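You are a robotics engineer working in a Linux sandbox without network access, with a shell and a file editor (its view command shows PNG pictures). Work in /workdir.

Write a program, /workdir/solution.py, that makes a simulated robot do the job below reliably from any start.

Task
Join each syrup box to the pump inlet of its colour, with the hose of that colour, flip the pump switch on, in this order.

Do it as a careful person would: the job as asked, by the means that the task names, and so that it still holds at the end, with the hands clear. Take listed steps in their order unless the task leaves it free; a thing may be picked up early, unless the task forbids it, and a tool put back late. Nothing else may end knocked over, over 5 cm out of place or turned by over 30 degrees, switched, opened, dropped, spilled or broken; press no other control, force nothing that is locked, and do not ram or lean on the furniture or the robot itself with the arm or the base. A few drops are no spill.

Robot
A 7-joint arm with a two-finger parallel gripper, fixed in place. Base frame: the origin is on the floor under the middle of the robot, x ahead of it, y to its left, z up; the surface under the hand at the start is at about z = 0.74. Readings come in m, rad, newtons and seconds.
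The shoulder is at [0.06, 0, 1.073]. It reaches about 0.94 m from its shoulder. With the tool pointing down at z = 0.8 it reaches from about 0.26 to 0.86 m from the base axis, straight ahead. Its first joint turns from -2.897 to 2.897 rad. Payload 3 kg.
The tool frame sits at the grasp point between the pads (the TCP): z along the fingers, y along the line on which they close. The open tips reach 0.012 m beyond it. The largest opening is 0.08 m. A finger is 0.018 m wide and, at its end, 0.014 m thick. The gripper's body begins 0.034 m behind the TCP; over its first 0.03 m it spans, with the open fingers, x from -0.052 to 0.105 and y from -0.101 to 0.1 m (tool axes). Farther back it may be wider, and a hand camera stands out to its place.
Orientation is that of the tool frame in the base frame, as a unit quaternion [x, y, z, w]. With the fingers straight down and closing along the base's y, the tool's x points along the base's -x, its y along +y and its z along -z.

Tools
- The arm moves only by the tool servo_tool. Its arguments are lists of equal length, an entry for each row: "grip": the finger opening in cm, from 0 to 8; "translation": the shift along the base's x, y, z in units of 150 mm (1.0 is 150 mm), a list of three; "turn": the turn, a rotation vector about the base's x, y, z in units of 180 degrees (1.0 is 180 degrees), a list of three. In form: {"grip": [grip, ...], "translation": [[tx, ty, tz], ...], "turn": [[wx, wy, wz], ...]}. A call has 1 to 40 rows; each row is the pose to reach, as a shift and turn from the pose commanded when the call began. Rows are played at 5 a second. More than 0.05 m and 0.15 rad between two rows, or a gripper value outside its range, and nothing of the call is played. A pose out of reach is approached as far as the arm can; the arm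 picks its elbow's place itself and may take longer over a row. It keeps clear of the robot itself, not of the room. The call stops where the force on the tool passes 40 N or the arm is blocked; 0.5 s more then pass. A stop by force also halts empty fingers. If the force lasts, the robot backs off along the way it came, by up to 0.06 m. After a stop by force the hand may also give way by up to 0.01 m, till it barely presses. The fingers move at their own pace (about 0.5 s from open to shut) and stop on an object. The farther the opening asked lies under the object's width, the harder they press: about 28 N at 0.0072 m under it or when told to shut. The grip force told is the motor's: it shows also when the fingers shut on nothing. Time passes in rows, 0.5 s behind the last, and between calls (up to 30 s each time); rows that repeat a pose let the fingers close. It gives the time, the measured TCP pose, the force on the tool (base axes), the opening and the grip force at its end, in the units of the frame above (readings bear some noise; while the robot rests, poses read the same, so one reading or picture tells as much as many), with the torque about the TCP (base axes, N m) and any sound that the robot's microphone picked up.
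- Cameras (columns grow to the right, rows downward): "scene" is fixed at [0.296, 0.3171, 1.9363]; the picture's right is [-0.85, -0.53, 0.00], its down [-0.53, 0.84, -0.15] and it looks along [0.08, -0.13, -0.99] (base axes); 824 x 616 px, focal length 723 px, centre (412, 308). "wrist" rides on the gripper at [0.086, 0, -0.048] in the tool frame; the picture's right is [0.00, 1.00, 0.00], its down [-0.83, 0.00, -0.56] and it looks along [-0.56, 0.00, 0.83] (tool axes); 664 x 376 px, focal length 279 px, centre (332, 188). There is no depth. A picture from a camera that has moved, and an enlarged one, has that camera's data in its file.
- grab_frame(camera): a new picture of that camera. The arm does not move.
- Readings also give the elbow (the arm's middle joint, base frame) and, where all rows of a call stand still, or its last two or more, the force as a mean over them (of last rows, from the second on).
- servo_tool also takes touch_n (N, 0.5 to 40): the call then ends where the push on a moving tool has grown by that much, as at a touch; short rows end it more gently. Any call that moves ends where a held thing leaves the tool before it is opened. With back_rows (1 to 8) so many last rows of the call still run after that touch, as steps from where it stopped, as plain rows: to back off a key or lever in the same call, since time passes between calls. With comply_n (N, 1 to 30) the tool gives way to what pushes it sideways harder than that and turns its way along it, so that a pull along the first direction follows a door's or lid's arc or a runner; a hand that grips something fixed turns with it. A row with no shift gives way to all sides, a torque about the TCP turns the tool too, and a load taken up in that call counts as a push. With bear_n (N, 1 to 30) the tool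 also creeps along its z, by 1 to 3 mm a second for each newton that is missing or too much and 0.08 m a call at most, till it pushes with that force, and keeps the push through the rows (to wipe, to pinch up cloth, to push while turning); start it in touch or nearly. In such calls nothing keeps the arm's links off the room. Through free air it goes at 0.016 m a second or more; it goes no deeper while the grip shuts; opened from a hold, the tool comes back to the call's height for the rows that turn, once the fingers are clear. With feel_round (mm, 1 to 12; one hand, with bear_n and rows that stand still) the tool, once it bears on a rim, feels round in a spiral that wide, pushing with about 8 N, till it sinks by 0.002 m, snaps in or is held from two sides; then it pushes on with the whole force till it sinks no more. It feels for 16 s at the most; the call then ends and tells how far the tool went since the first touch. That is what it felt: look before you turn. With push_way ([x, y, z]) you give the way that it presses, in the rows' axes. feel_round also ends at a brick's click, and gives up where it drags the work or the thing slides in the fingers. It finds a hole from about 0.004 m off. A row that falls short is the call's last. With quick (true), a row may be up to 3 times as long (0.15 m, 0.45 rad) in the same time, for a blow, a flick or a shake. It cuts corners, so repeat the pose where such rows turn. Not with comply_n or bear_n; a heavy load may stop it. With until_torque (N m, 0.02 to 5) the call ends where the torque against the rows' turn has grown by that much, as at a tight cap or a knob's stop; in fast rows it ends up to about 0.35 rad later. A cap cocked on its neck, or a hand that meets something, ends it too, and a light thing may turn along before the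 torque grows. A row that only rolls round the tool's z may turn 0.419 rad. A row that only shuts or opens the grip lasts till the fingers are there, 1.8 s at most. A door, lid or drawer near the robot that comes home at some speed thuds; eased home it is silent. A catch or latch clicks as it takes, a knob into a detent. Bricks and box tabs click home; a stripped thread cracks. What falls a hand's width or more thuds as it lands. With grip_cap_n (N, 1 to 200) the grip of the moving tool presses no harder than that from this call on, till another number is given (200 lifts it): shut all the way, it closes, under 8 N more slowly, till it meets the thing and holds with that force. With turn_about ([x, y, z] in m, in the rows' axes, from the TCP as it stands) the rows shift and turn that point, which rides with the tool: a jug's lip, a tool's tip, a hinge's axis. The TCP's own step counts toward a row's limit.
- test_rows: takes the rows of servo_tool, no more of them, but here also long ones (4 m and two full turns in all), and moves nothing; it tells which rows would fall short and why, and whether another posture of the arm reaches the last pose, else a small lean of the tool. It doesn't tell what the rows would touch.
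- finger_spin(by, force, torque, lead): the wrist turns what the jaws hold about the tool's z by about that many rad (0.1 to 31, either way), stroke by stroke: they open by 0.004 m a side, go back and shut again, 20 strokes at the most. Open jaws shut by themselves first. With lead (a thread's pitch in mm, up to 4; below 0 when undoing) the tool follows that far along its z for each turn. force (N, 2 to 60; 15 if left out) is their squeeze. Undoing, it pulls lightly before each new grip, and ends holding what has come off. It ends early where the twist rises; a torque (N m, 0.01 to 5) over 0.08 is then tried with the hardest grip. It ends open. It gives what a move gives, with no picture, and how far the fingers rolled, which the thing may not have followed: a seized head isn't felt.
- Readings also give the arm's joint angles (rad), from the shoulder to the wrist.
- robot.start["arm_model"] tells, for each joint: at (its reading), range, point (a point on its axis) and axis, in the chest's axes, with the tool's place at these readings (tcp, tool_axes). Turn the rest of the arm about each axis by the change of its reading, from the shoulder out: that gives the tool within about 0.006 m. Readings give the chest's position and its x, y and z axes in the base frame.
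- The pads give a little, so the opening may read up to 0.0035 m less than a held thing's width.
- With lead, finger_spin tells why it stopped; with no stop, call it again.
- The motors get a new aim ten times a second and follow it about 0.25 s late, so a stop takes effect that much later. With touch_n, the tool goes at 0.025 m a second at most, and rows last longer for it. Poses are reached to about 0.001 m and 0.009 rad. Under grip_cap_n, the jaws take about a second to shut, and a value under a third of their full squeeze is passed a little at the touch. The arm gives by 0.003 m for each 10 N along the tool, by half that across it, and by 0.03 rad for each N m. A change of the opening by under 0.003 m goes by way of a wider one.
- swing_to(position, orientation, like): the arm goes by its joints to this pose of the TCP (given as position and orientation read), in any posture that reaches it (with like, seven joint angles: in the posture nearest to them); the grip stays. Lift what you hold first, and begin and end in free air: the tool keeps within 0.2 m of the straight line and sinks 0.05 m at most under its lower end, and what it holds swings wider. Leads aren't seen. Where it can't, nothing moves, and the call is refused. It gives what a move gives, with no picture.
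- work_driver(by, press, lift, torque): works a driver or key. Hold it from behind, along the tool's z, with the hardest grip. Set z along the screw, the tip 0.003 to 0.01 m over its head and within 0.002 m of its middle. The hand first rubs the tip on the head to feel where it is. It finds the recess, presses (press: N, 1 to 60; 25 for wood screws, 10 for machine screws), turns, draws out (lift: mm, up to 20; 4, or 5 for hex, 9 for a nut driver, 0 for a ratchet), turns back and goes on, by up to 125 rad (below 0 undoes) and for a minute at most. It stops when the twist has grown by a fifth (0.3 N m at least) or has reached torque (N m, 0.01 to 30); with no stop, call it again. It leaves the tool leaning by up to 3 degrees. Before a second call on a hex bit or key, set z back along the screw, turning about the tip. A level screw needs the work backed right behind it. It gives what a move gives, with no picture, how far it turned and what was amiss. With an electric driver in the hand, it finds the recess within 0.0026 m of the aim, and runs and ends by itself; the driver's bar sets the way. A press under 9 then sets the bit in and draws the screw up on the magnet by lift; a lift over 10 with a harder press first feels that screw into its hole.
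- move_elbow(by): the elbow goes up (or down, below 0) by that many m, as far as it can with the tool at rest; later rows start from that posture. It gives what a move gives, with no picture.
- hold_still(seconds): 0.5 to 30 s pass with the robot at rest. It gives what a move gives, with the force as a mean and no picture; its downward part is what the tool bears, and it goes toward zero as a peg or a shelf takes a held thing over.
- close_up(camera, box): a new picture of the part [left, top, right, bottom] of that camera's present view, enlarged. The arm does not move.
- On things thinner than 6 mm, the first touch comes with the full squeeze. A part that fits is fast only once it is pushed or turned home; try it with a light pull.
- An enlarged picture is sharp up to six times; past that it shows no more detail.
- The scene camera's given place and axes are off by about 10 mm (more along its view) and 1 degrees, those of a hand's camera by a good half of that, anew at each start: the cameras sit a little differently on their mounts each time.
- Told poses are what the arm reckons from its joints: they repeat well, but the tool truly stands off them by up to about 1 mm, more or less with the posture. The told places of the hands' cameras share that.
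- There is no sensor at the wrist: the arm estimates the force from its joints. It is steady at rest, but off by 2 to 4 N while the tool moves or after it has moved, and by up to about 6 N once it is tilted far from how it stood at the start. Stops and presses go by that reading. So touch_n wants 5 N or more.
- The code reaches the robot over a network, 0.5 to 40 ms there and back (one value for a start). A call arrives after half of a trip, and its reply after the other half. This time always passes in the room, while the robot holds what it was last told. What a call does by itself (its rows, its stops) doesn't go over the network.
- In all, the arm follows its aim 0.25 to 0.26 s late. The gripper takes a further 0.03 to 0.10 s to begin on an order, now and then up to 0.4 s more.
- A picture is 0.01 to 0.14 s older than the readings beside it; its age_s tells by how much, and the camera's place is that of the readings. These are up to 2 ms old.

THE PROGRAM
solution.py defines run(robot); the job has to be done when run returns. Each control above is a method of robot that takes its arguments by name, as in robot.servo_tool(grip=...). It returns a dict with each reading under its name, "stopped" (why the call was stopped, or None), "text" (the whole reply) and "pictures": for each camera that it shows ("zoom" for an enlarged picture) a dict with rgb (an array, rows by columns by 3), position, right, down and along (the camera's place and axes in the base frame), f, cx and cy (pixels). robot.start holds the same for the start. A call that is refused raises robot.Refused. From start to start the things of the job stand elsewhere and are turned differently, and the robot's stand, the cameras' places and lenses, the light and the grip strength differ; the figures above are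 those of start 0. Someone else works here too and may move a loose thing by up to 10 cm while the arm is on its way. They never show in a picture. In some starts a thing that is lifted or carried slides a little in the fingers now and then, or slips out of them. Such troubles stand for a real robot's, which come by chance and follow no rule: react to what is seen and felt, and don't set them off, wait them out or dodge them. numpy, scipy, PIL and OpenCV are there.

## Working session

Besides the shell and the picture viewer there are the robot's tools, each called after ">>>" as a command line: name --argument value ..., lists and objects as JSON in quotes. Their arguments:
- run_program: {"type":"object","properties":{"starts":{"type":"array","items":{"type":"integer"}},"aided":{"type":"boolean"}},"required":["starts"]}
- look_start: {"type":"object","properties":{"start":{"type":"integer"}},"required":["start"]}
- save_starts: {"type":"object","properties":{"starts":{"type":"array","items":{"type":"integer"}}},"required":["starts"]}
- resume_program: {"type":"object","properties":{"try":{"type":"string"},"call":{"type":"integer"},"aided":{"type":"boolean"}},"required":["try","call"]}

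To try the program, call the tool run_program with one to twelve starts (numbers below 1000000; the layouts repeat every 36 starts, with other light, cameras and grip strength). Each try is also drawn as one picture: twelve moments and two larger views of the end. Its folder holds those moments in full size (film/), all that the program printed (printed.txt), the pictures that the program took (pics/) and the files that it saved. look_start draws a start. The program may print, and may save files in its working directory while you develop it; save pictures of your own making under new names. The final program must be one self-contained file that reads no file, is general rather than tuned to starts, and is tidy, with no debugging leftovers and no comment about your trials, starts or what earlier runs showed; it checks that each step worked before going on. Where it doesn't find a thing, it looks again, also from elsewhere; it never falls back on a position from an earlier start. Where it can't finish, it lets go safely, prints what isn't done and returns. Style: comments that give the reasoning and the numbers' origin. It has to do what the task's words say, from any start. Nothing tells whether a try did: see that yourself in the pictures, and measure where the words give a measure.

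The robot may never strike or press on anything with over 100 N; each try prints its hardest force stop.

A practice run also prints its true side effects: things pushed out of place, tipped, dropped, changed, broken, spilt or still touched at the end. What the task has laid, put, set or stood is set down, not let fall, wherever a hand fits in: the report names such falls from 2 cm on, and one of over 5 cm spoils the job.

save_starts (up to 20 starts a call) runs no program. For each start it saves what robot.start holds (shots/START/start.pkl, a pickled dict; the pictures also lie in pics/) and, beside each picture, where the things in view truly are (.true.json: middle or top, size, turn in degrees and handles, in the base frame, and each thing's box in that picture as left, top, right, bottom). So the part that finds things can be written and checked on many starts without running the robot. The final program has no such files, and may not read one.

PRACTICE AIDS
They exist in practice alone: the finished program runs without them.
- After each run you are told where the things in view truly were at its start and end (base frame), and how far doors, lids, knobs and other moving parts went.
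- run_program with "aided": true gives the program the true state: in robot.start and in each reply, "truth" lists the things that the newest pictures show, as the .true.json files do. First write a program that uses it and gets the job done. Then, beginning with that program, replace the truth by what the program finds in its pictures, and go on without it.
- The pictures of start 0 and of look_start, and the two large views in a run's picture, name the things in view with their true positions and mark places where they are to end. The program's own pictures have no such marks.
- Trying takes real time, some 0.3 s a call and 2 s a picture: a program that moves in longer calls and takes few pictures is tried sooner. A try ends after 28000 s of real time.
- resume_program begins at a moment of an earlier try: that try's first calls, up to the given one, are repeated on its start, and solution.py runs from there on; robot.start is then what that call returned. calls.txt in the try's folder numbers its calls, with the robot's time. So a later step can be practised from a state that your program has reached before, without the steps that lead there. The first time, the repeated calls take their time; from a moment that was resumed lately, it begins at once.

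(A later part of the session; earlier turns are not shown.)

View /workdir/tmp/m.png

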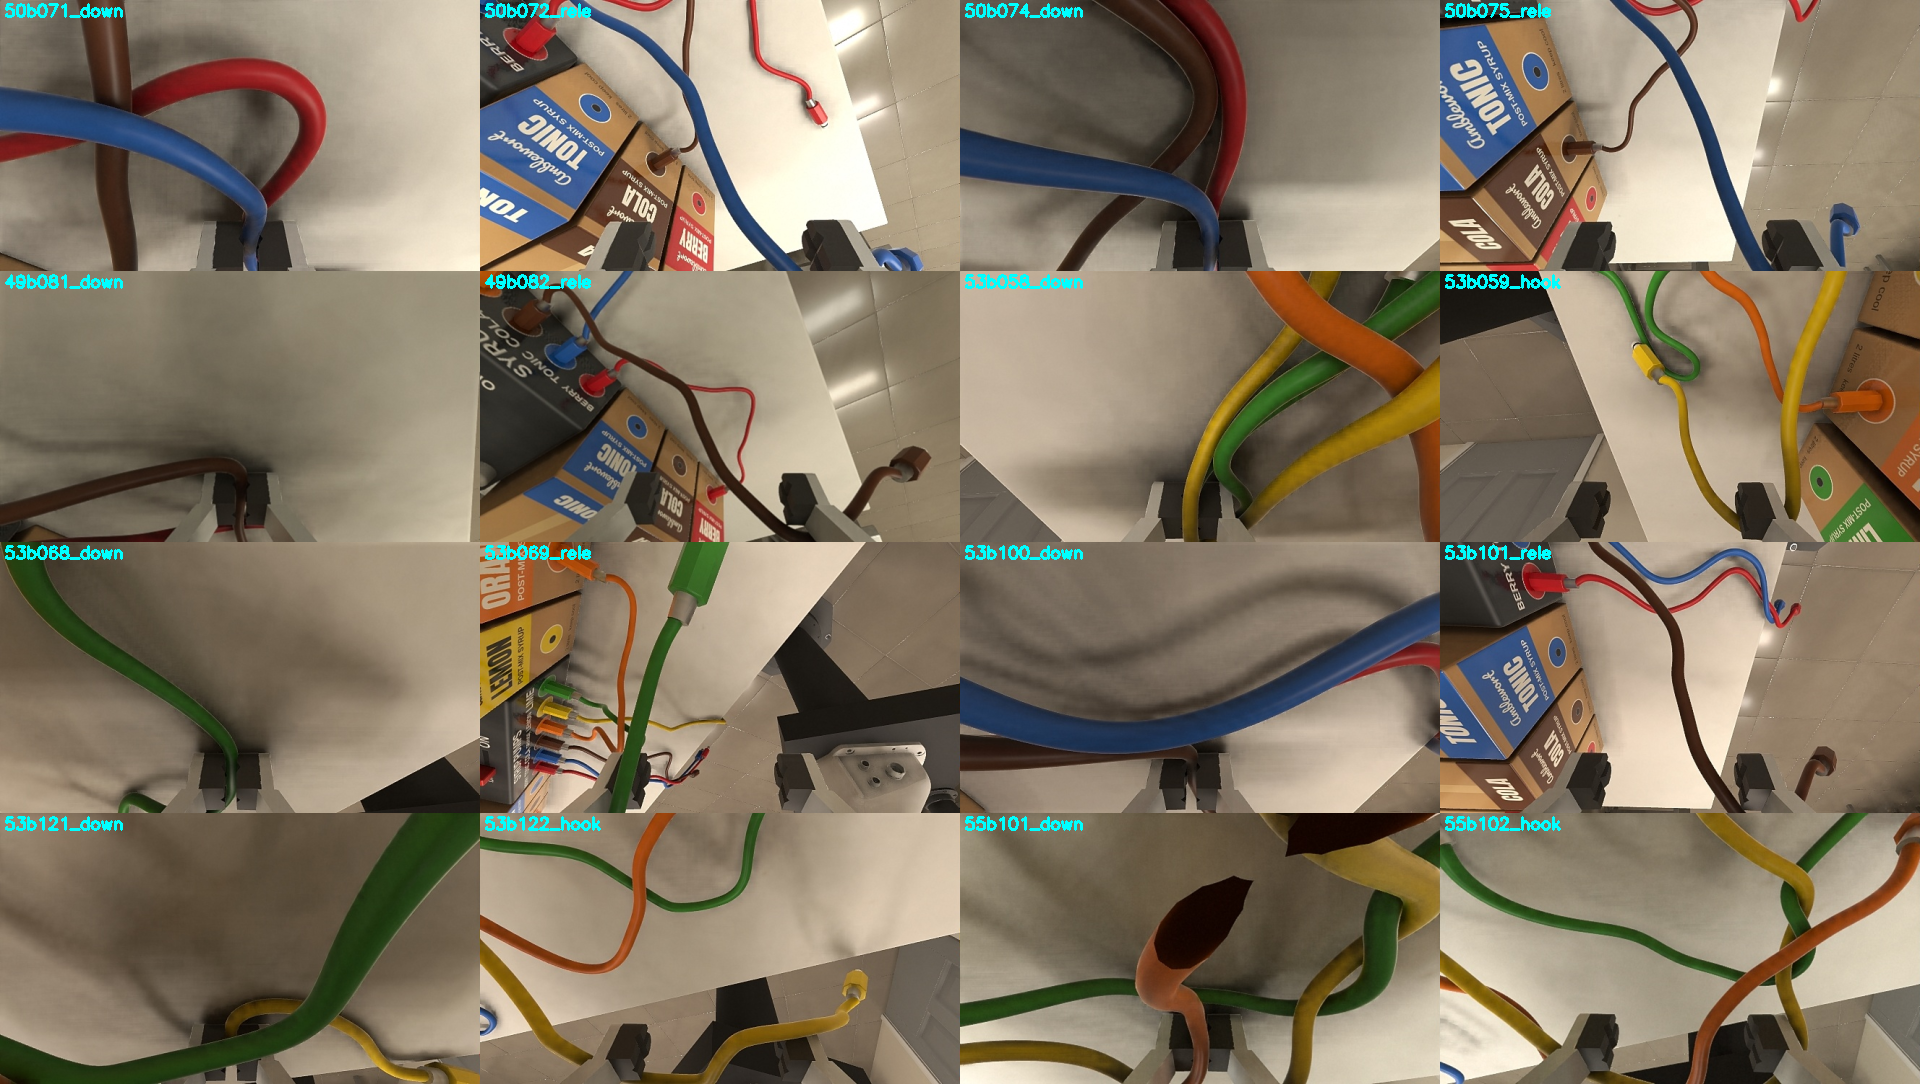

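```bash
cd /workdir && wc -l src/*.py && cat src/a_base.py src/c_arm.py
```

```text
   180 src/a_base.py
    90 src/b_row.py
   377 src/c_arm.py
    90 src/dbg.py
   185 src/e_map.py
   169 src/f_station.py
   307 src/g_plan.py
   422 src/h_job.py
  1820 total
"""Joins each syrup box to the pump inlet of its colour with the hose of that colour, then switches the pump on.

The pump and the six boxes stand in a row with their ports toward the robot, and the hoses lie before them.
1. Find the row, calibrate the hand camera on the white rings round the inlets, and measure the boxes' spouts.
2. Over and over: map the hoses from two views, then plug in a plug that lies free, or move a hose so that one
   does. Each step starts from new pictures, so a hose that was moved or has slipped is simply found again.
   A plug counts as joined when its latch is heard to snap, and for as long as later pictures show it in its port.
3. With all twelve plugs joined, slide the switch to ON and look that it stays there.

Units are m, rad and N. The row's frame has its origin on the floor under the middle of the pump's front, with
u into the boxes, v along the row to the left and z up. A pose is [x, y, z, yaw, tilt, roll] in the base frame:
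the fingers lean from straight down by the tilt toward the yaw, with the camera trailing behind them.
"""
from collections import Counter
from itertools import combinations

import cv2
import numpy as np
from scipy.optimize import least_squares
from scipy.sparse.csgraph import dijkstra
from scipy.spatial import cKDTree
from scipy.spatial.transform import Rotation

# ---------------------------------------------------------------------------------------------- The equipment
# Sizes are measured on the equipment. Where anything stands, and which colour is where, comes from the pictures.

TABLE = 0.74
BOX_TOP, BOX_DEPTH, BOX_HALF, LABEL_DEPTH = 0.89, 0.20, 0.043, 0.05
PUMP_TOP, PUMP_DEPTH, PUMP_HALF, KNOB_TOP = 0.84, 0.20, 0.125, 0.856
ROW_HALF = 0.395                                       # half the pump and three boxes of 0.09 m
PORT_Z = 0.785
INLET_SLOTS = (-0.10, -0.06, -0.02, 0.02, 0.06, 0.10)  # the inlets' places along the pump
INLET_RING, BOX_RING = 0.01475, 0.01665                # radii of the white lines round the ports
PLUG_RADIUS, BODY_RADIUS = 0.008, 0.0077               # a plug's eight-sided body: over its corners, and on average
PLUG_HALF, TIP_LENGTH, FERRULE_RADIUS = 0.015, 0.012, 0.005

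# Hues in degrees, against the table as white. Brown is a dull orange, so chroma alone tells those two apart.
HUES = {"red": (-20, 7), "brown": (7, 37), "orange": (7, 37), "yellow": (37, 70),
        "green": (85, 160), "blue": (195, 250)}
ORANGE_CHROMA = 0.37
CARDBOARD = ((24, 42), (0.25, 0.66), (0.60, 1.5))      # ranges of hue, saturation and value
UNSEEN, BARE = 0, 1
LABELS = {colour: k for k, colour in enumerate(HUES, 2)}


class Trouble(Exception):
    """A step did not work; whatever the hand holds must be put down before the next."""


class Caught(Exception):
    """The hand hangs in a hose, and any further move would tear the hose out."""


# --------------------------------------------------------------------------------------------------- Geometry

UP = np.array([0.0, 0.0, 1.0])


def heading(angle):
    return np.array([np.cos(angle), np.sin(angle), 0.0])


def bearing(vectors):
    return np.arctan2(vectors[..., 1], vectors[..., 0])


def turn(axis, angle):
    return Rotation.from_rotvec(np.asarray(axis, float) * angle).as_matrix()


def spun(points, yaws):
    """The points turned about the upright axis, once for each of the yaws."""
    cos, sin = np.cos(yaws)[..., None], np.sin(yaws)[..., None]
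    x, y, z = np.atleast_2d(points).T
    return np.stack([cos * x - sin * y, sin * x + cos * y, z + 0 * cos], -1)


def wrap(angle):
    return (angle + np.pi) % (2 * np.pi) - np.pi


def grid(*axes):
    """All combinations of the values, one in each row."""
    return np.stack(np.meshgrid(*axes, indexing="ij"), -1).reshape(-1, len(axes))


class Frame:
    """An upright frame with its origin on the floor."""

    def __init__(self, origin, yaw):
        self.origin, self.yaw = np.array([origin[0], origin[1], 0.0]), yaw
        self.axes = turn(UP, yaw)

    def world(self, local):
        return np.asarray(local, float) @ self.axes.T + self.origin

    def local(self, world):
        return (np.asarray(world, float) - self.origin) @ self.axes


# --------------------------------------------------------------------------------------------------- Pictures

def disc(diameter):
    return cv2.getStructuringElement(cv2.MORPH_ELLIPSE, (diameter, diameter))


def label_of(hue, chroma):
    labels = np.full(np.shape(hue), BARE)
    for colour, (low, high) in HUES.items():
        labels[(hue >= low) & (hue < high)] = LABELS[colour]
    return np.where((labels == LABELS["orange"]) & (chroma < ORANGE_CHROMA), LABELS["brown"], labels)


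class View:
    """A picture freed of its colour cast, with its camera. The mount is the camera's shift and turn from its
    told place, in its own axes."""

    def __init__(self, picture, white=None, mount=None):
        self.rgb = picture["rgb"]
        self.told_origin = np.array(picture["position"], float)
        self.told_axes = np.array([picture[k] for k in ("right", "down", "along")], float).T
        self.f, self.centre = picture["f"], np.array([picture["cx"], picture["cy"]], float)
        self.size = np.array(self.rgb.shape[1::-1])
        self.remount(np.zeros(6) if mount is None else mount)
        self.balance(self.guess_white() if white is None else white)

    def remount(self, mount):
        self.origin = self.told_origin + self.told_axes @ mount[:3]
        self.axes = self.told_axes @ Rotation.from_rotvec(mount[3:]).as_matrix()

    def guess_white(self):
        """Until the table's place is known, the palest quarter of the picture stands in for it."""
        pixels = self.rgb[::4, ::4].reshape(-1, 3).astype(float)
        pale = pixels[pixels.min(1) >= np.percentile(pixels.min(1), 75)]
        return np.median(pale, 0)

    def balance(self, white):
        self.white = white
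        self.image = cv2.GaussianBlur(self.rgb.astype(np.float32), (0, 0), 0.6) / np.float32(white)
        self.hsv = cv2.cvtColor(self.image, cv2.COLOR_RGB2HSV)
        # Hues run from -60 to 300 degrees, so that red is in one piece.
        self.hsv[..., 0] = (self.hsv[..., 0] + 60) % 360 - 60

    def labels(self, blur=5):
        """The colour of each pixel. A blurred edge is cut where the saturation has fallen to half."""
        hue, saturation, value = np.moveaxis(self.hsv, -1, 0)
        chroma = saturation * value
        strongest = cv2.dilate(saturation, disc(blur))
        # Shadows on the table stay under this saturation, and the grain of dark things under this chroma.
        painted = (saturation > 0.5 * strongest) & (strongest > 0.27) & (chroma > 0.07)
        # Gloss pales a stripe in the middle of a plug.
        painted |= (cv2.morphologyEx(np.uint8(painted), cv2.MORPH_CLOSE, disc(9)) > 0) & (saturation > 0.17)
        chroma = cv2.dilate(chroma, disc(blur))
        # The same gloss turns brown toward red, but leaves it duller than red is.
        return np.where(painted, label_of(hue + 6 * (chroma < 0.28), chroma), BARE).astype(np.uint8)

    def project(self, points):
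        local = (np.asarray(points, float) - self.origin) @ self.axes
        return self.centre + self.f * local[..., :2] / np.maximum(local[..., 2:], 1e-6)

    def on_plane(self, pixels, point, normal):
        rays = (np.asarray(pixels, float) - self.centre) / self.f @ self.axes[:, :2].T + self.axes[:, 2]
        return self.origin + rays * (((point - self.origin) @ normal) / (rays @ normal))[..., None]

    def pick(self, image, points):
        """The image's values at a list of points of any length; 0 outside the picture."""
        pixels = self.project(points)
        columns, rows = np.clip(pixels, 0, self.size - 1).astype(int).T
        return image[rows, columns] * ((pixels >= 0) & (pixels < self.size)).all(1)

    def sample(self, image, points, blend=cv2.INTER_LINEAR):
        """The image's values at an array of points, blended between pixels."""
        # Pixel k covers k to k + 1, so its middle is at k + 0.5.
        pixels = np.clip(self.project(points) - 0.5, -1e4, 1e4).astype(np.float32)
        shape = pixels.shape[:-1]
        pixels = pixels.reshape(-1, shape[-1], 2)
        values = cv2.remap(image, pixels[..., 0], pixels[..., 1], blend)
        return values.reshape(shape + image.shape[2:])


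# ---------------------------------------------------------------------------------------------------- The arm

SHOULDER = np.array([0.06, 0.0, 1.073])
MAST = np.array([-0.167, 0.162])            # the post on the robot's own stand, which the elbow can reach
POINTING_DOWN = np.diag([-1.0, 1.0, -1.0])
CRUISE = BOX_TOP + 0.05                     # at this height of the TCP the whole hand passes over the boxes
# Points on the outside of the hand, in the tool's axes.
HAND = np.concatenate([
    grid([-0.02, 0.02], np.linspace(-0.1, 0.1, 21), [-0.037]),       # the body's face
    grid([-0.03, 0.03], np.linspace(-0.1, 0.1, 11), [-0.07, -0.1]),  # the body farther back
    grid([-0.052], [-0.02, 0, 0.02], [-0.045, -0.085]),              # the block opposite the camera
    grid([0.07, 0.105], [-0.015, 0.015], [-0.053, -0.085]),          # the camera
    grid([-0.009, 0.009], [-0.028, 0.028], [0.012]),                 # the finger tips at the working opening
    spun([0.05, 0, -0.11], np.arange(8) * np.pi / 4)[:, 0],          # the wrist
])


def attitude(pose):
    """The tool's axes at a pose, or at each of an array of poses."""
    turns = Rotation.from_euler("ZXY", (pose[..., [3, 5, 4]] * [1, 1, -1]).reshape(-1, 3)).as_matrix()
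    return turns.reshape(*pose.shape[:-1], 3, 3) @ POINTING_DOWN


def pose_at(position, yaw, tilt, roll=0.0):
    return np.array([*position, yaw, tilt, roll], float)


def pose_of(position, axes):
    yaw, roll, pitch = Rotation.from_matrix(axes @ POINTING_DOWN).as_euler("ZXY")
    return pose_at(position, yaw, -pitch, roll)


def shifted(pose, shift):
    return pose + np.r_[shift, 0, 0, 0]


def hand_at(positions, axes):
    return HAND @ np.swapaxes(axes, -1, -2) + positions[..., None, :]


def azimuth_of(poses):
    return bearing(poses[..., :3] - SHOULDER)


def facing(poses):
    """The yaw against the arm's own direction, unwound to the span of the last joint: 45 +- 164 degrees."""
    return wrap(poses[..., 3] - azimuth_of(poses) - np.pi / 4) + np.pi / 4


def cramp(poses):
    """By how much the wrist, 0.207 m behind the TCP, is too near to the shoulder's upright axis. Within 0.33 m
    of it the elbow is folded almost to its end, unless it is swung to one side."""
    wrists = poses[..., :3] - 0.207 * attitude(poses)[..., 2]
    return np.maximum(0.33 - np.linalg.norm((wrists - SHOULDER)[..., :2], axis=-1), 0)


def raised(pose, height):
    """The pose at this height, and so far from the base that it is not cramped."""
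    return shifted(pose, (height - pose[2]) * UP + cramp(pose) * heading(azimuth_of(pose)))


def steps_along(way, metres, radians):
    """Poses along straight lines through a list of poses, from its first on, in steps of at most this size."""
    steps = []
    for start, goal in zip(way, way[1:]):
        change = goal - start
        change[3] = wrap(change[3])
        count = max(np.linalg.norm(change[:3]) / metres, abs(change[3:]).sum() / radians, 1)
        steps += [start + change * share for share in np.linspace(0, 1, int(np.ceil(count)) + 1)[1:]]
    return steps


class Joints:
    """The arm's kinematics, from its own model. The spare joint is used to choose postures from which a whole
    step can be done without meeting the end of a joint."""

    def __init__(self, start):
        model = start["arm_model"]
        chest, axes = np.array(start["chest position"]), np.array(start["chest axes"]).T
        self.zero = np.array(model["at"])
        self.low, self.high = np.array(model["range"]).T
        self.low[3] += 0.3  # a straight elbow could not move the tool along the arm
        self.axes = np.array(model["axis"]) @ axes.T
        self.axes /= np.linalg.norm(self.axes, axis=1, keepdims=True)
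        self.points = np.array(model["point"]) @ axes.T + chest
        self.tcp = axes @ model["tcp"] + chest
        self.tool = axes @ np.array(model["tool_axes"]).T

    def forward(self, angles):
        """The TCP, the tool's axes, and each joint's axis and a point on it."""
        turns = Rotation.from_rotvec(self.axes * (angles - self.zero)[:, None]).as_matrix()
        rotation, shift = np.eye(3), np.zeros(3)
        axes, points = [], []
        for step, axis, point in zip(turns, self.axes, self.points):
            axes.append(rotation @ axis)
            points.append(rotation @ point + shift)
            shift = shift + rotation @ (point - step @ point)
            rotation = rotation @ step
        return rotation @ self.tcp + shift, rotation @ self.tool, np.array(axes), np.array(points)

    def pose(self, angles):
        return pose_of(*self.forward(angles)[:2])

    def margins(self, angles, axes, points):
        """How far the joints are from their ends, the elbow from the mast and the forearm's bracket from the
        shoulder's drum (0.1 m counts as 1 rad), and how fast each joint changes that."""
        margins, rates = [angles - self.low, self.high - angles], [np.eye(7), -np.eye(7)]
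        bracket = points[4] + 0.12 * axes[5]
        drum = points[1] + np.clip((bracket - points[1]) @ axes[1], -0.1, 0.1) * axes[1]
        for point, other, movers in ((points[3], np.r_[MAST, points[3, 2]], [1, 1, 1, 0, 0, 0, 0]),
                                     (bracket, drum, [0, 1, 1, 1, 1, 0, 0])):
            # The middles of these parts are 0.1 m apart when they touch.
            distance = np.linalg.norm(point - other)
            margins.append([10 * (distance - 0.1)])
            rates.append(10 * np.cross(axes, point - points) @ (point - other) / distance * movers)
        return np.concatenate(margins), np.vstack(rates)

    def solve(self, pose, like, liking, turn_weight=1e5):
        """Joint angles for a pose and their least margin, which is -1 if the pose is not reached. Damped least
        squares weighs the pose first, then margins of 0.28 rad, then the likeness to the given angles."""
        goal, angles = attitude(pose), like.copy()
        scale = np.array([1e6] * 3 + [turn_weight] * 3)
        for _ in range(50):
            tcp, tool, axes, points = self.forward(angles)
            jacobian = np.c_[np.cross(axes, tcp - points), axes].T
            error = np.r_[pose[:3] - tcp, Rotation.from_matrix(goal @ tool.T).as_rotvec()]
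            margins, rates = self.margins(angles, axes, points)
            lacking, rates = 0.28 - margins[margins < 0.28], rates[margins < 0.28]
            step = np.linalg.solve(jacobian.T * scale @ jacobian + 30 * rates.T @ rates + np.diag(liking + 0.5),
                                   jacobian.T * scale @ error + 30 * rates.T @ lacking - liking * (angles - like))
            angles = angles + step * min(1, 0.4 / abs(step).max())
            if abs(step).max() < 2e-3:
                break
        # Reached means within 2 mm and, at the full weight of the turn, 0.02 rad.
        if np.linalg.norm(error[:3]) > 0.002 or turn_weight * error[3:] @ error[3:] > 40:
            return angles, -1.0
        return angles, margins.min()

    def follow(self, poses, angles):
        """The joint angles after going through these poses, and the least margin on the way."""
        margin = np.inf
        for pose in poses:
            if margin > 0:
                angles, left = self.solve(pose, angles, np.ones(7))
                margin = min(margin, left)
        return angles, margin

    def posture(self, poses, present):
        """Joint angles for the first pose from which the others follow, and their margin. The elbow is tried
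        upright and swung to either side; given enough margin, a near and upright posture wins."""
        azimuth, roll = azimuth_of(poses[0]), -facing(poses[0])
        best = (-np.inf, present, -1.0)
        for elbow, wrist in ((0, 0), (0.4, 1.2), (-0.4, -1.2), (-0.5, 2.3), (0.8, -2.0), (1.0, 0), (-1.0, 0)):
            like = np.array([azimuth - elbow, 0.5, elbow, 2.0, wrist, 0.6, roll - wrist])
            first, margin = self.solve(poses[0], like, np.array([0, 0, 1.0, 0, 0.3, 0, 0]))
            margin = min(margin, self.follow(poses[1:], first)[1])
            score = min(margin, 0.25) - 0.02 * np.linalg.norm(first - present) - 0.03 * first[2] ** 2
            if margin > 0 and score > best[0]:
                best = (score, first, margin)
            if margin > 0.4:
                break
        return best[1:]


class Arm:
    """Moves to poses in the base frame. Short, exact moves go by the servo's rows; long ones by swings of the
    joints, each checked beforehand against the boxes, the pump and the table."""

    def __init__(self, robot):
        self.robot, self.reply = robot, robot.start
        self.joints = Joints(robot.start)
        self.aim = self.pose  # the pose last commanded, from which the servo's rows count
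        # How far points are from anything solid. Until the row is known, all under the boxes' tops counts as solid.
        self.gap = lambda points: points[..., 2] - BOX_TOP
        self.grip = min(robot.start["gripper_width"], 0.08)
        self.sounds, self.random = [], np.random.default_rng(0)

    @property
    def pose(self):
        return pose_of(self.reply["position"], Rotation.from_quat(self.reply["orientation"]).as_matrix())

    @property
    def angles(self):
        return np.array(self.reply["joint angles"])

    @property
    def force(self):
        return np.array(self.reply["wrist_force"])

    @property
    def width(self):
        return self.reply["gripper_width"]

    def rows(self, poses):
        """The poses in the servo's units: cm, 150 mm and 180 degrees."""
        back = attitude(self.aim).T
        return dict(grip=[100 * self.grip] * len(poses),
                    translation=[((p[:3] - self.aim[:3]) / 0.15).tolist() for p in poses],
                    turn=[(Rotation.from_matrix(attitude(p) @ back).as_rotvec() / np.pi).tolist() for p in poses])

    def note(self, reply, goal):
        """Takes in a reply, and tells whether the goal was reached."""
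        self.reply = reply
        if reply.get("heard"):
            self.sounds.append(str(reply["heard"]))
        arrived = not reply["stopped"] and not any("out of reach" in key for key in reply)
        self.aim = goal if arrived else self.pose
        DBG.arm(self)
        return arrived

    def play(self, poses, **options):
        # Twenty rows of 0.14 rad keep a call under half a turn, where its rotation vectors would flip.
        for k in range(0, len(poses), 20):
            part = poses[k:k + 20]
            if not self.note(self.robot.servo_tool(**self.rows(part), **options), part[-1]):
                return False
        return True

    def move(self, *goals, speed=0.12, **options):
        """Straight lines through the goals. Rows come five a second and may turn 0.15 rad."""
        return self.play(steps_along([self.aim, *goals], speed / 5, 0.14), **options)

        self.grip = opening
        self.play([self.aim])

    def reaches(self, *poses):
        return self.joints.posture(poses, self.angles)[1] > 0.06

    def posture(self, poses):
        angles, margin = self.joints.posture(poses, self.angles)
        DBG.log('swing', np.round(angles, 1), 'margin %.2f' % margin)
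        if margin <= 0:
            raise Trouble("a pose is out of reach")
        return angles

    def is_clear(self, way):
        """Whether the hand stays 6 mm clear along straight lines, or as clear as at their ends."""
        poses = np.array([way[0], *steps_along(way, 0.005, 0.05)])
        gaps = self.gap(hand_at(poses[:, :3], attitude(poses))).min(1)
        return gaps.min() >= min(0.006, *gaps[[0, -1]] - 0.002)

    def over(self, pose):
        """The pose at cruising height from which a straight line leads to this one. Where a box keeps a cramped
        hand from moving outward, it stays right above, and is more upright there if the joints can follow that."""
        high, above = raised(pose, CRUISE), shifted(pose, (CRUISE - pose[2]) * UP)
        if self.is_clear([pose, high]):
            return high
        upright = pose_at(above[:3], pose[3], 0.4 * pose[4])
        return upright if self.reaches(upright, pose) else above

    def sweep(self, postures):
        """The places of the TCP in these postures, and how far the arm is from all else: the hand from the
        solids and from the 4 cm in which hoses lie, the 5 cm thick links from the solids, the arm from itself."""
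        states = [self.joints.forward(angles) for angles in postures]
        margins = [self.joints.margins(angles, *state[2:])[0][-2:].min() for angles, state in zip(postures, states)]
        tcps, axes, _, points = map(np.array, zip(*states))
        hand = hand_at(tcps, axes)
        return tcps, np.min([np.minimum(self.gap(hand), hand[..., 2] - TABLE - 0.04).min(1),
                             self.gap(points[:, 3:5]).min(1) - 0.05, 0.025 + 0.1 * np.array(margins)], 0)

    def swing_once(self, pose, like):
        try:
            reply = self.robot.swing_to(position=pose[:3].tolist(), like=like.tolist(),
                                        orientation=Rotation.from_matrix(attitude(pose)).as_quat().tolist())
        except self.robot.Refused:
            DBG.log('refused', np.round(like, 2))
            return False
        if not self.note(reply, pose):
            raise Trouble("a swing was stopped")
        return True

    def try_swing(self, end, stray, goal=None):
        """Turns the joints evenly to end, if the arm stays 2.5 cm clear (or as clear as where it is, or at the
        goal), strays no farther from the straight line, and sinks less than the 5 cm that the robot allows."""
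        tcps, gaps = self.sweep(np.linspace(self.angles, end, 13))
        wanted = min(0.025, gaps[0] - 0.002, np.inf if goal is None else gaps[-1] - 0.002)
        return (gaps.min() >= wanted and tcps[:, 2].min() > min(tcps[0, 2], tcps[-1, 2]) - 0.04
                and np.linalg.norm(tcps - np.linspace(tcps[0], tcps[-1], 13), axis=1).max() < stray
                and self.swing_once(self.joints.pose(end) if goal is None else goal, end))

    def roam(self, goal, then=()):
        """Any clear way for the empty hand, to a posture from which the poses in then follow: straight for the
        joints, else through a more upright posture, else through random ones, with more leeway at each attempt."""
        end, joints = self.posture([goal, *then]), self.joints
        for attempt in range(240):
            middle = (self.angles + end) / 2
            upright = np.array([azimuth_of((self.aim + goal) / 2), -0.2, 0, 1.9, 0, 1.4, middle[6]])
            middle += attempt % 4 / 3 * (upright - middle) + (attempt % 40 > 3) * self.random.normal(0, 0.4, 7)
            middle = np.clip(middle, joints.low + 0.1, joints.high - 0.1)
            way = np.r_[np.linspace(self.angles, middle, 9)[1:], np.linspace(middle, end, 9)[1:]]
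            tcps, gaps = self.sweep([self.angles, *way])
            stray = cKDTree(np.linspace(tcps[0], tcps[-1], 20)).query(tcps)[0].max()
            if (gaps.min() < min(0.025, *gaps[[0, -1]] - 0.002) or stray > 0.2 + 0.002 * attempt
                    or tcps[:, 2].min() < tcps[[0, -1], 2].min() - 0.04):
                way = []
            # The robot refuses a swing that strays 0.2 m, so each goes only as far along the way as it will take.
            while len(way):
                if self.try_swing(end, 0.15, goal):
                    return
                reached = (k for k in range(len(way) - 2, -1, -1) if self.try_swing(way[k], 0.15))
                way = way[next(reached, len(way)) + 1:]
            if attempt % 40 == 39:
                self.rise(0.06)
        self.by_rows(goal, 0.2 * UP)

    def rise(self, height):
        """Straight up, with the hand leaning as the joints like it."""
        DBG.log('rise')
        for share in (1, 0.5, 0.25):
            like, _ = self.joints.solve(shifted(self.aim, share * height * UP), self.angles, np.ones(7), 10)
            if self.try_swing(like, 0.025):
                return

    def swing(self, goal, then=(), aside=0.2 * UP):
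        """A way within 2.5 cm of the straight line, as a tethered plug needs it, in the present posture if the
        poses in then allow that. A long way goes in stages, which bow aside where the line is blocked."""
        start, origin = self.angles, self.aim
        end, margin = self.joints.follow(steps_along([origin, goal], 0.1, 0.6), start)
        if margin < 0.03 or self.joints.follow(then, end)[1] < 0.03:
            DBG.log('fresh')
            end = self.posture([goal, *then])
        done = 0.0
        while not self.try_swing(end, 0.025, goal):
            for turn_weight, stride, detour in grid([10, 0.01], [0.5, 0.3, 0.15, 0.07], [0, 0.2, 0.5, 1]):
                share = done + max(stride * (1 - done), 0.05)
                pose, even = shifted(origin + (goal - origin) * share, detour * aside), start + (end - start) * share
                pose[3] = self.joints.pose(even)[3]
                like, _ = self.joints.solve(pose, even, np.ones(7), turn_weight)
                # A stage must also bring the joints on, or the last one would have to do all of that.
                gain = np.linalg.norm(self.angles - end) - np.linalg.norm(like - end)
                if (share < 1 and gain > 0.5 * (share - done) * np.linalg.norm(end - start)
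                        and self.try_swing(like, 0.025)):
                    done = share
                    break
            else:
                self.by_rows(goal, aside)
                return

    def by_rows(self, goal, aside):
        """Leaves the posture to the servo, on a clear way that the robot says it can follow."""
        DBG.log('swing by rows')
        straight = [self.aim, *steps_along([self.aim, goal], 0.01, 0.1)]
        ways = ([self.aim, shifted(straight[len(straight) // 2], detour * aside), goal] for detour in (0, 0.2, 0.5, 1))
        way = next(filter(self.is_clear, ways), None)
        if (way is None or self.robot.test_rows(**self.rows(steps_along(way, 0.04, 0.2)[-40:])).get("would fall short")
                or not self.move(*way[1:])):
            raise Trouble("the arm found no way")

    def travel(self, pose, then=(), speed=0.15):
        """A straight way through free air. Near the base the servo would fold the elbow to its end."""
        if cramp(pose) > 0.02:
            self.swing(pose, then)
        elif not self.move(pose, speed=speed):
            raise Trouble("the way was blocked")

    def go(self, pose, then=()):
        """Up to cruising height, across, and down to the pose."""
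        if self.aim[2] < CRUISE - 0.01 and not self.move(self.over(self.aim), speed=0.2):
            self.rise(max(CRUISE - self.aim[2], 0.02))
        if pose[2] >= CRUISE:
            self.roam(pose, then)
        else:
            self.roam(self.over(pose), [pose, *then])
            self.travel(pose, then)

    def go_near(self, pose):
        """A place to look from need not be exact: it is drawn toward the middle of the reach until it is in it."""
        for _ in range(15):
            if self.reaches(pose):
                break
            outward = (pose[:3] - SHOULDER) * [1, 1, 0]
            distance = np.linalg.norm(outward)
            pose = shifted(pose, 0.02 * outward / distance * np.sign(0.5 - distance))
        self.go(pose)
```

```bash
cd /workdir && cat src/h_job.py
```

```text
# ---------------------------------------------------------------------------------------------------- The job

TOUCH = 6                      # N; the force reading wanders by up to 4 N while the arm moves
# The openings at which the soft pads hold a 16 mm plug and an 8 mm hose; other readings mean none, or two things.
ON_PLUG, ON_HOSE = (0.0125, 0.0175), (0.003, 0.0095)
# Turns of the hand, as swing and tilt in degrees, that shed a loop of hose. From the camera's stalk it drops when
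# the camera is lowered and swung round; from the ledge over a finger's pad when the hand is twisted.
OFF_CAMERA = np.array([(45, 45), (-45, 45), (70, 45)])
OFF_FINGER = np.array([(90, 0), (-90, 0), (140, 0), (-140, 0)])


class Job:
    def __init__(self, robot):
        self.robot, self.arm = robot, Arm(robot)
        self.eyes = Eyes(robot, self.arm)
        DBG.eyes = self.eyes
        self.station = self.planner = None
        self.resting_place = None   # where to put down what the hand holds, should the step fail
        self.misses = Counter()     # looks that came to nothing; each moves the next look aside
        self.switched = False

    def aside(self, subject):
        return (0, 0.08, -0.12)[self.misses[subject] % 3]

    def persist(self, step, *arguments):
        """Does a step, and up to twice more if it goes wrong."""
        for left in (2, 1, 0):
            try:
                return step(*arguments)
            except Trouble:
                DBG.trouble()
                self.misses[step] += 1
                self.let_go()
                if not left:
                    raise

    def set_up(self):
        self.arm.set_grip(OPENING)
        station = Station(locate_row(self.robot, self.eyes))
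        calibrate(self.eyes, station, 0.3 * self.aside(self.set_up))
        self.station, self.arm.gap = station, station.gap
        for side in (1, -1):
            self.square_up(side)
        self.planner = Planner(self.arm, station)

    def square_up(self, side):
        """Measures the boxes of one side. One that stands so far out of line that the hand cannot get at its
        neighbour's spout is nudged back, only as far as needed: to 14 mm and 11 degrees out of line."""
        station, arm, row = self.station, self.arm, self.station.row
        for _ in range(4):
            measure_boxes(self.eyes, station, side)
            faces = [station.ports[colour, "box"] for colour in station.colours(side)]
            poses = [pose_at(face.world([-GRIP_BEHIND - PLUG_HALF, 0, PORT_Z + PLUG_RADIUS]), face.yaw, TILTS["box"])
                     for face in faces]
            if station.clearance(np.array(poses), plugs=False).min() > 0.003:
                return
            face = min(faces, key=lambda face: row.local(face.world(grid([0], [-BOX_HALF, BOX_HALF], [0])))[:, 0].min())
            skew, height = side * (face.yaw - row.yaw), PORT_Z + 0.047  # the shut fingers pass over the spout
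            if skew > np.radians(14):
                # A slanting push at its corner turns a box by about 7 rad for each metre.
                spot, way = face.world([0, side * 0.032, height]), heading(face.yaw + side * np.radians(50))
                length = min((skew - np.radians(11)) / 6.9, 0.03)
            else:
                spot, way = face.world([0, side * 0.014 * np.sign(skew), height]), heading(face.yaw)
                length = np.clip(-0.014 - row.local(face.origin)[0], 0.003, 0.03)
            DBG.log('push', side, np.degrees(skew), length)
            # Leaning 35 degrees, the tips' corner is 15 mm ahead of and 14 mm beside the TCP, and leads the body.
            touch = pose_at(spot - row.axes @ [0.015, side * 0.014 * np.sign(skew), 0], row.yaw, np.radians(35))
            arm.set_grip(0.0)
            arm.go(shifted(touch, -0.012 * row.axes[:, 0]), [shifted(touch, length * way)])
            # A box slides at 15 N; nearly twice that means that it is blocked.
            arm.move(touch, shifted(touch, (length + 0.002) * way), speed=0.015, touch_n=28)
            arm.move(shifted(arm.aim, -0.025 * row.axes[:, 0]), speed=0.05)
            arm.set_grip(OPENING)

    # Taking hold and letting go

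    def lower(self, pose):
        """Goes down to a pose at the table, the last 2 cm by touch; tells by how much something stopped it short."""
        arm = self.arm
        arm.travel(shifted(pose, 0.02 * UP), [pose])
        arm.move(pose, speed=0.015, touch_n=TOUCH)
        return arm.pose[2] - pose[2]

    def straddle(self, pose, slack):
        """Sets the open fingers down. One that lands on another hose draws it aside by opening on it, pressed down
        by 1.5 mm, which is 5 N. What stands over 2 cm high is no hose on the table."""
        arm = self.arm
        for _ in range(3):
            short = self.lower(pose)
            if short <= slack:
                return
            if short > 0.02:
                break
            DBG.log('SPREAD %.4f' % short)
            arm.move(shifted(arm.pose, -0.0015 * UP))
            arm.set_grip(0.06)
            DBG.both(self, 'spread')
            arm.move(shifted(pose, (short + 0.015) * UP))
            arm.set_grip(OPENING)
        raise Trouble("the fingers came down on something")

    def carry(self, goal, then=()):
        arm = self.arm
        if arm.aim[2] < CARRY:
            arm.travel(shifted(arm.aim, (CARRY - arm.aim[2]) * UP), speed=0.08)
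        arm.swing(goal, then, aside=-0.07 * self.station.row.axes[:, 0])

    def let_go(self):
        """Sets down what the hand holds, at its resting place or else right below, and takes the hand away."""
        arm, place = self.arm, self.resting_place
        self.resting_place = None
        if place is not None and arm.grip == 0 and arm.width > ON_HOSE[0]:
            try:
                if np.linalg.norm((place - arm.aim)[:2]) > 0.01:
                    self.carry(shifted(place, 0.06 * UP), [place])
                self.lower(shifted(place, 0.001 * UP))
            except Trouble:
                arm.move(shifted(arm.aim, (TABLE + 0.017 - arm.aim[2]) * UP), speed=0.025, touch_n=TOUCH)
            DBG.both(self, 'down')
        arm.set_grip(OPENING)
        if place is not None:
            # A bent hose wedges itself between the fingers; they open wide once they are over its neighbours.
            arm.move(shifted(arm.aim, 0.016 * UP), speed=0.08)
            arm.set_grip(0.06)
            self.rise_free([*OFF_FINGER, *OFF_CAMERA])
            DBG.both(self, 'released')

    def rises(self, *way):
        """Takes the hand along the way by touch, and tells whether nothing held it back."""
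        return self.arm.move(*way, touch_n=TOUCH) or "force" not in (self.arm.reply["stopped"] or "")

    def rise_free(self, turns, back=0.0):
        """Takes the empty hand up. A loop of hose may hang on it and would pull its plugs out; then the hose is
        slackened by 3 cm and the hand makes one of the turns after another, until the loop has dropped off."""
        arm, station = self.arm, self.station
        low = shifted(arm.aim, 0.04 * UP + back)
        free = self.rises(low, arm.over(low))
        slack = shifted(arm.aim, max(low[2] - arm.aim[2], -0.03) * UP)
        for swing, tilt in np.radians(turns):
            if free:
                break
            DBG.log('HOOKED')
            DBG.both(self, 'hooked')
            for retreat in np.arange(0.004, 0.07, 0.01):
                leaning = pose_at(slack[:3] - retreat * station.row.axes[:, 0], slack[3], tilt)
                way = [slack, leaning, leaning - [0, 0, 0, swing, 0, 0]]
                if station.clearance(np.array(steps_along(way, 0.01, 0.1))).min() > 0.004:
                    arm.move(slack, speed=0.06)
                    arm.move(*way[1:], speed=0.05, touch_n=10)
                    free = self.rises(arm.over(arm.aim))
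                    break
        if not free:
            arm.move(slack, speed=0.06)
            raise Caught("the hand is caught in a hose")
        arm.grip = OPENING

    def move_hose(self, end, way):
        arm, grip = self.arm, way[0]
        on_plug = np.linalg.norm(grip[:2] - end.plug.centre[:2]) < 0.025
        arm.go(shifted(grip, 0.06 * UP), way)
        self.straddle(grip, 0.004)
        arm.set_grip(0.0)
        self.resting_place = grip
        if not ON_HOSE[0] < arm.width < (ON_PLUG if on_plug else ON_HOSE)[1]:
            raise Trouble("the fingers did not close on the hose alone")
        # The move ends before it pulls with the 11 N that would undo a plug.
        if not arm.move(*way[1:-1], speed=0.04, touch_n=9):
            raise Trouble("the hose was held back")
        self.resting_place = way[-1]
        self.planner.fallen[end.port] += end.hanging
        self.let_go()

    # Joining a plug

    def take_plug(self, end):
        """Measures the plug from two close views and grips it. Tells where the front of its body is in the tool's
        axes, and the hand's tilt at which it is level."""
        arm, eyes, plug = self.arm, self.eyes, end.plug
        pose = end.grip(plug)
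        above = raised(pose, pose[2] + 0.115)
        # Only a slanting view shows the plug's slope, and a turned hand has its camera almost over the plug.
        slanting = shifted(grips_at(plug.centre, pose[3], TILTS[end.kind], GRIP_BEHIND), 0.08 * UP)
        if (end.turned and self.station.clearance(slanting) > 0.02
                and arm.reaches(raised(slanting, CRUISE), slanting, pose)):
            above = slanting
        whole = arm.reaches(raised(above, CRUISE), above, *end.journey())
        arm.go(above, end.journey() if whole else [pose])
        views = [eyes.look_at(plug.centre, 0.03)]
        arm.travel(shifted(pose, 0.045 * UP), [pose])
        views.append(eyes.look_at(plug.centre, 0.03))
        fitted = fit_plug(views, end.colour, plug)
        DBG.fit(views, plug, fitted)
        if fitted is None or np.linalg.norm(fitted.centre - plug.centre) > 0.012:
            raise Trouble("the plug is not where it was seen")
        # The hand follows the plug's slope as far as its camera stays off the table.
        if not np.radians(-15) <= fitted.pitch <= np.radians(8):
            raise Trouble("the plug lies too steeply")
        tilt = min(TILTS[end.kind] + fitted.pitch, np.radians(32))
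        pose = end.grip(fitted, tilt)
        pose[2] = max(pose[2], fitted.world([-GRIP_BEHIND, 0, 0])[2] + 0.007)
        if self.station.clearance(pose) < 0.001:
            raise Trouble("the plug lies too near the boxes")
        self.straddle(pose, 0.0025)
        arm.set_grip(0.0)
        self.resting_place = pose
        if not ON_PLUG[0] < arm.width < ON_PLUG[1]:
            raise Trouble("the fingers did not close on the plug alone")
        front = (fitted.world([PLUG_HALF, 0, 0]) - arm.pose[:3]) @ attitude(arm.pose)
        # The closing fingers bring the plug to their middle. Less tilt would put the hand's body on the box.
        return front * [1, 0, 1], max(tilt - fitted.pitch, TILTS[end.kind] - np.radians(0.5))

    def aim_at(self, port):
        """The port's middle as the hand's camera sees it from just before it, where the errors of the arm are the
        same as at the port. None if less than a quarter of its ring shows there."""
        face = self.station.ports[port]
        radius = INLET_RING if port[1] == "inlet" else BOX_RING
        centre = face.world(PORT_Z * UP)
        view = self.eyes.look_at(centre, 0.028)
        for _, _, pixels in find_rings(view, face, radius, (-0.006, 0.007), (-0.006, 0.007)):
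            if len(pixels) >= 15:
                def misfit(shift):
                    # One view tells little of depth, so that is held nearest to the measured value.
                    moved = Frame(face.world(shift), face.yaw)
                    return np.r_[ring_misfit(view, pixels, moved, radius, PORT_Z + shift[2]), shift * [500, 100, 300]]

                fit = least_squares(misfit, np.zeros(3), loss="cauchy", f_scale=0.3, x_scale=1e-3)
                DBG.log('aim', port, len(pixels), np.round(fit.x * 1e3, 1), (abs(fit.fun) < 0.3).sum())
                if (abs(fit.fun) < 0.3).sum() >= 15:
                    return centre + face.axes @ fit.x
        return None

    def snapped(self, since):
        return any("snap" in sound for sound in self.arm.sounds[since:])

    def push_home(self, flush, way):
        """Pushes on in steps of 2 mm until the latch snaps, which takes up to 14 N. At 22 N the plug would slide
        in the fingers."""
        arm = self.arm
        heard, rest = len(arm.sounds), arm.force @ way
        arm.move(shifted(flush, -0.006 * way), speed=0.01, touch_n=10)
        for _ in range(10):
            if self.snapped(heard) or rest - arm.force @ way > 19 or (arm.pose - flush)[:3] @ way > 0.008:
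                break
            arm.move(shifted(arm.aim, 0.002 * way))
        return self.snapped(heard)

    def feel_home(self, flush, way):
        """For a tip that stands on the port's rim: feels round for the hole, and pushes home from there."""
        arm = self.arm
        arm.move(shifted(flush, -(TIP_LENGTH + 0.002) * way), speed=0.02)
        heard = len(arm.sounds)
        arm.play([arm.aim] * 4, bear_n=10, feel_round=5, push_way=way.tolist())
        arm.aim = arm.pose
        return self.snapped(heard) or self.push_home(shifted(arm.aim, ((flush - arm.aim)[:3] @ way) * way), way)

    def join(self, end):
        arm, port = self.arm, end.port
        face = self.station.ports[port]
        way = face.axes[:, 0]
        front, tilt = self.take_plug(end)
        DBG.hand(self, 'held')
        # The pose at which the plug's body is flush with the port's face.
        flush = about_face(pose_at(face.world(PORT_Z * UP), face.yaw, tilt), end.turned)
        flush = shifted(flush, -attitude(flush) @ front)
        if not self.station.anchor(end.colour):
            # The other end may come to hang over the edge, so the plug must not go back toward it.
            self.resting_place = shifted(flush, -0.062 * way + (self.resting_place[2] - flush[2]) * UP)
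        # From 5 cm before and above the port, the camera sees it under the held plug.
        self.carry(shifted(flush, 0.052 * UP - 0.048 * way), [shifted(flush, -0.02 * way), shifted(flush, 0.01 * way)])
        DBG.hand(self, 'carried')
        if arm.width < ON_PLUG[0]:
            raise Trouble("the plug slipped out")
        seen = None if end.turned else self.aim_at(port)
        if seen is not None:
            flush = shifted(flush, seen - face.world(PORT_Z * UP))
        elif end.kind == "box":
            raise Trouble("the box is not where it was")
        before = shifted(flush, -(TIP_LENGTH + 0.006) * way)
        if not arm.move(shifted(before, 0.025 * UP), before, before, speed=0.06):
            raise Trouble("the way to the port was blocked")
        if not self.push_home(flush, way):
            DBG.hand(self, 'stuck')
            DBG.log('FEEL')
            if not self.feel_home(flush, way):
                DBG.hand(self, 'stuck')
                arm.move(shifted(arm.pose, -0.025 * way), speed=0.03)
                raise Trouble("the plug did not latch")
        self.station.seated.add(port)
        self.resting_place = None
        # The push ends first. Then the fingers open no wider than fits between plugs 4 cm apart.
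        arm.move(arm.pose)
        arm.set_grip(0.023)
        DBG.log('SEATED', port)
        # The camera is swung toward the inside of the hose's loop first.
        inward = np.sign((end.root - face.origin) @ face.axes[:, 1])
        self.rise_free([*OFF_CAMERA * [inward, 1], *OFF_FINGER], -0.008 * way)

    # Working through the hoses

    def plug_shows(self, view, port):
        """Whether the port's colour shows where the top of a joined plug would be."""
        body = self.station.ports[port].world(grid([-0.027, -0.024, -0.021], [-0.003, 0, 0.003], [PORT_Z + 0.004]))
        hue, saturation, value = np.median(view.sample(view.hsv, body, cv2.INTER_NEAREST), 0)
        card = all(low < x < high for x, (low, high) in zip((hue, saturation, value), CARDBOARD))
        return saturation > 0.22 and label_of(hue, saturation * value) == LABELS[port[0]] and not card

    def look_over(self, side):
        """Maps one side of the table. A joined plug that shows neither there nor from close by is struck off."""
        station = self.station
        table = survey(self.eyes, station, side, self.aside(side))
        for port in sorted(port for port in station.seated if station.side_of(port[0]) == side):
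            if any(self.plug_shows(view, port) for view in table.views):
                continue
            DBG.log('not shown', port)
            if port[1] == "box":
                measure_boxes(self.eyes, station, side)
            face = station.ports[port]
            self.arm.go_near(pose_at(face.world([0, 0, 0.96]), face.yaw, np.radians(-15)))
            if not self.plug_shows(self.eyes.look_at(face.world(PORT_Z * UP), 0.05), port):
                DBG.log('LOST', port)
                station.seated.discard(port)
                table = TableMap(table.views, station)
        return table

    def work(self, side, fewest, may_move=True):
        """Joins the hoses of one side until none has so many free ends any more. Three hoses need a move and a
        join each; after ten steps the other side has its turn, which may also clear the way."""
        station, planner = self.station, self.planner
        for _ in range(10):
            if not station.unfinished(fewest, side):
                return
            try:
                table = self.look_over(side)
                end, way = planner.choose(table, station.unfinished(fewest, side), may_move)
                if end is None:
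                    self.misses[side] += may_move
                    return
                (planner.moves if way else planner.joins)[end.port] += 1
                planner.tried.append(way[0][:3] if way else end.plug.centre)
                if way is None:
                    DBG.log('JOIN', end.port)
                    self.square_up(side)
                    self.join(end)
                else:
                    DBG.log('MOVE', end.port)
                    self.move_hose(end, way)
            except Trouble:
                DBG.trouble()
                self.let_go()

    def connect(self):
        """One end of every hose is joined before any second end, since a hose joined at both ends would arch over
        loose ones. The inner ends of the two sides overlap, so a plug that lies free on the right goes first."""
        self.work(-1, 2, may_move=False)
        for _ in range(5):
            for side, fewest in ((1, 2), (-1, 2), (-1, 1), (1, 1)):
                self.work(side, fewest)
            for side in (1, -1):
                self.persist(self.look_over, side)
            if len(self.station.seated) == len(self.station.ports):
                return
        raise Trouble("not all plugs could be joined")

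    # The switch

    def find_knob(self):
        """Where to take the red slider on the pump's top, as u and v."""
        row = self.station.row
        self.arm.go_near(self.station.pose(0.02, 0.3 * self.aside(self.switch_on), 0.96, 0, -12))
        top = grid(np.arange(120) * 0.0005, np.arange(-100, 100) * 0.0005, [KNOB_TOP])
        view = self.eyes.look_at(row.world(top[[0, -1]]), 0.01)
        labels = view.sample(view.labels(), row.world(top).reshape(120, 200, 3), cv2.INTER_NEAREST)
        red = top[labels.ravel() == LABELS["red"]]
        if len(red) < 300:  # a quarter of its top
            raise Trouble("the switch was not found")
        DBG.log('knob', len(red), np.percentile(red[:, 0], [2, 98]), np.median(red[:, 1]))
        # Its front face shows red as well, so only its far end is sure. The fingers go half their width from there.
        return np.percentile(red[:, 0], 98) - 0.009, np.median(red[:, 1])

    def switch_on(self):
        """The slider rests 16 mm to the left of the pump's middle at OFF, and 16 mm to the right at ON. The open
        fingers go round it with their tips 5 mm over the pump, and push it over by touch."""
        arm, station = self.arm, self.station
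        u, v = self.find_knob()
        if v > -0.012:
            around = station.pose(u, v, PUMP_TOP + 0.017, 0, 0)
            arm.go(shifted(around, 0.03 * UP), [around])
            if not arm.move(around, speed=0.025, touch_n=TOUCH):
                raise Trouble("the fingers came down on the switch")
            arm.move(station.pose(u, -0.023, around[2], 0, 0), speed=0.012, touch_n=14)
            arm.move(shifted(arm.pose, 0.004 * station.row.axes[:, 1]))
            if self.find_knob()[1] > -0.012:
                raise Trouble("the switch did not stay at ON")
        self.switched = True

    def stand_clear(self):
        self.let_go()
        self.arm.go_near(shifted(self.arm.aim, max(CRUISE + 0.12 - self.arm.aim[2], 0) * UP))

    def left_undone(self):
        seated = self.station.seated if self.station else ()
        plugs = [f"the {colour} hose at its {kind}" for colour in HUES for kind in TILTS
                 if (colour, kind) not in seated]
        return plugs + ([] if self.switched else ["the pump switch"])


def run(robot):
    job = Job(robot)
    try:
        try:
            job.persist(job.set_up)
            job.connect()
            job.persist(job.switch_on)
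        except (Trouble, robot.Refused) as trouble:
            print("Stopped:", trouble)
        job.stand_clear()
    except (Trouble, Caught, robot.Refused) as trouble:
        print("Stopped:", trouble)
    undone = job.left_undone()
    print("Not done: " + ", ".join(undone) if undone else "All six hoses are joined and the pump is on.")
    DBG.end(job)
```

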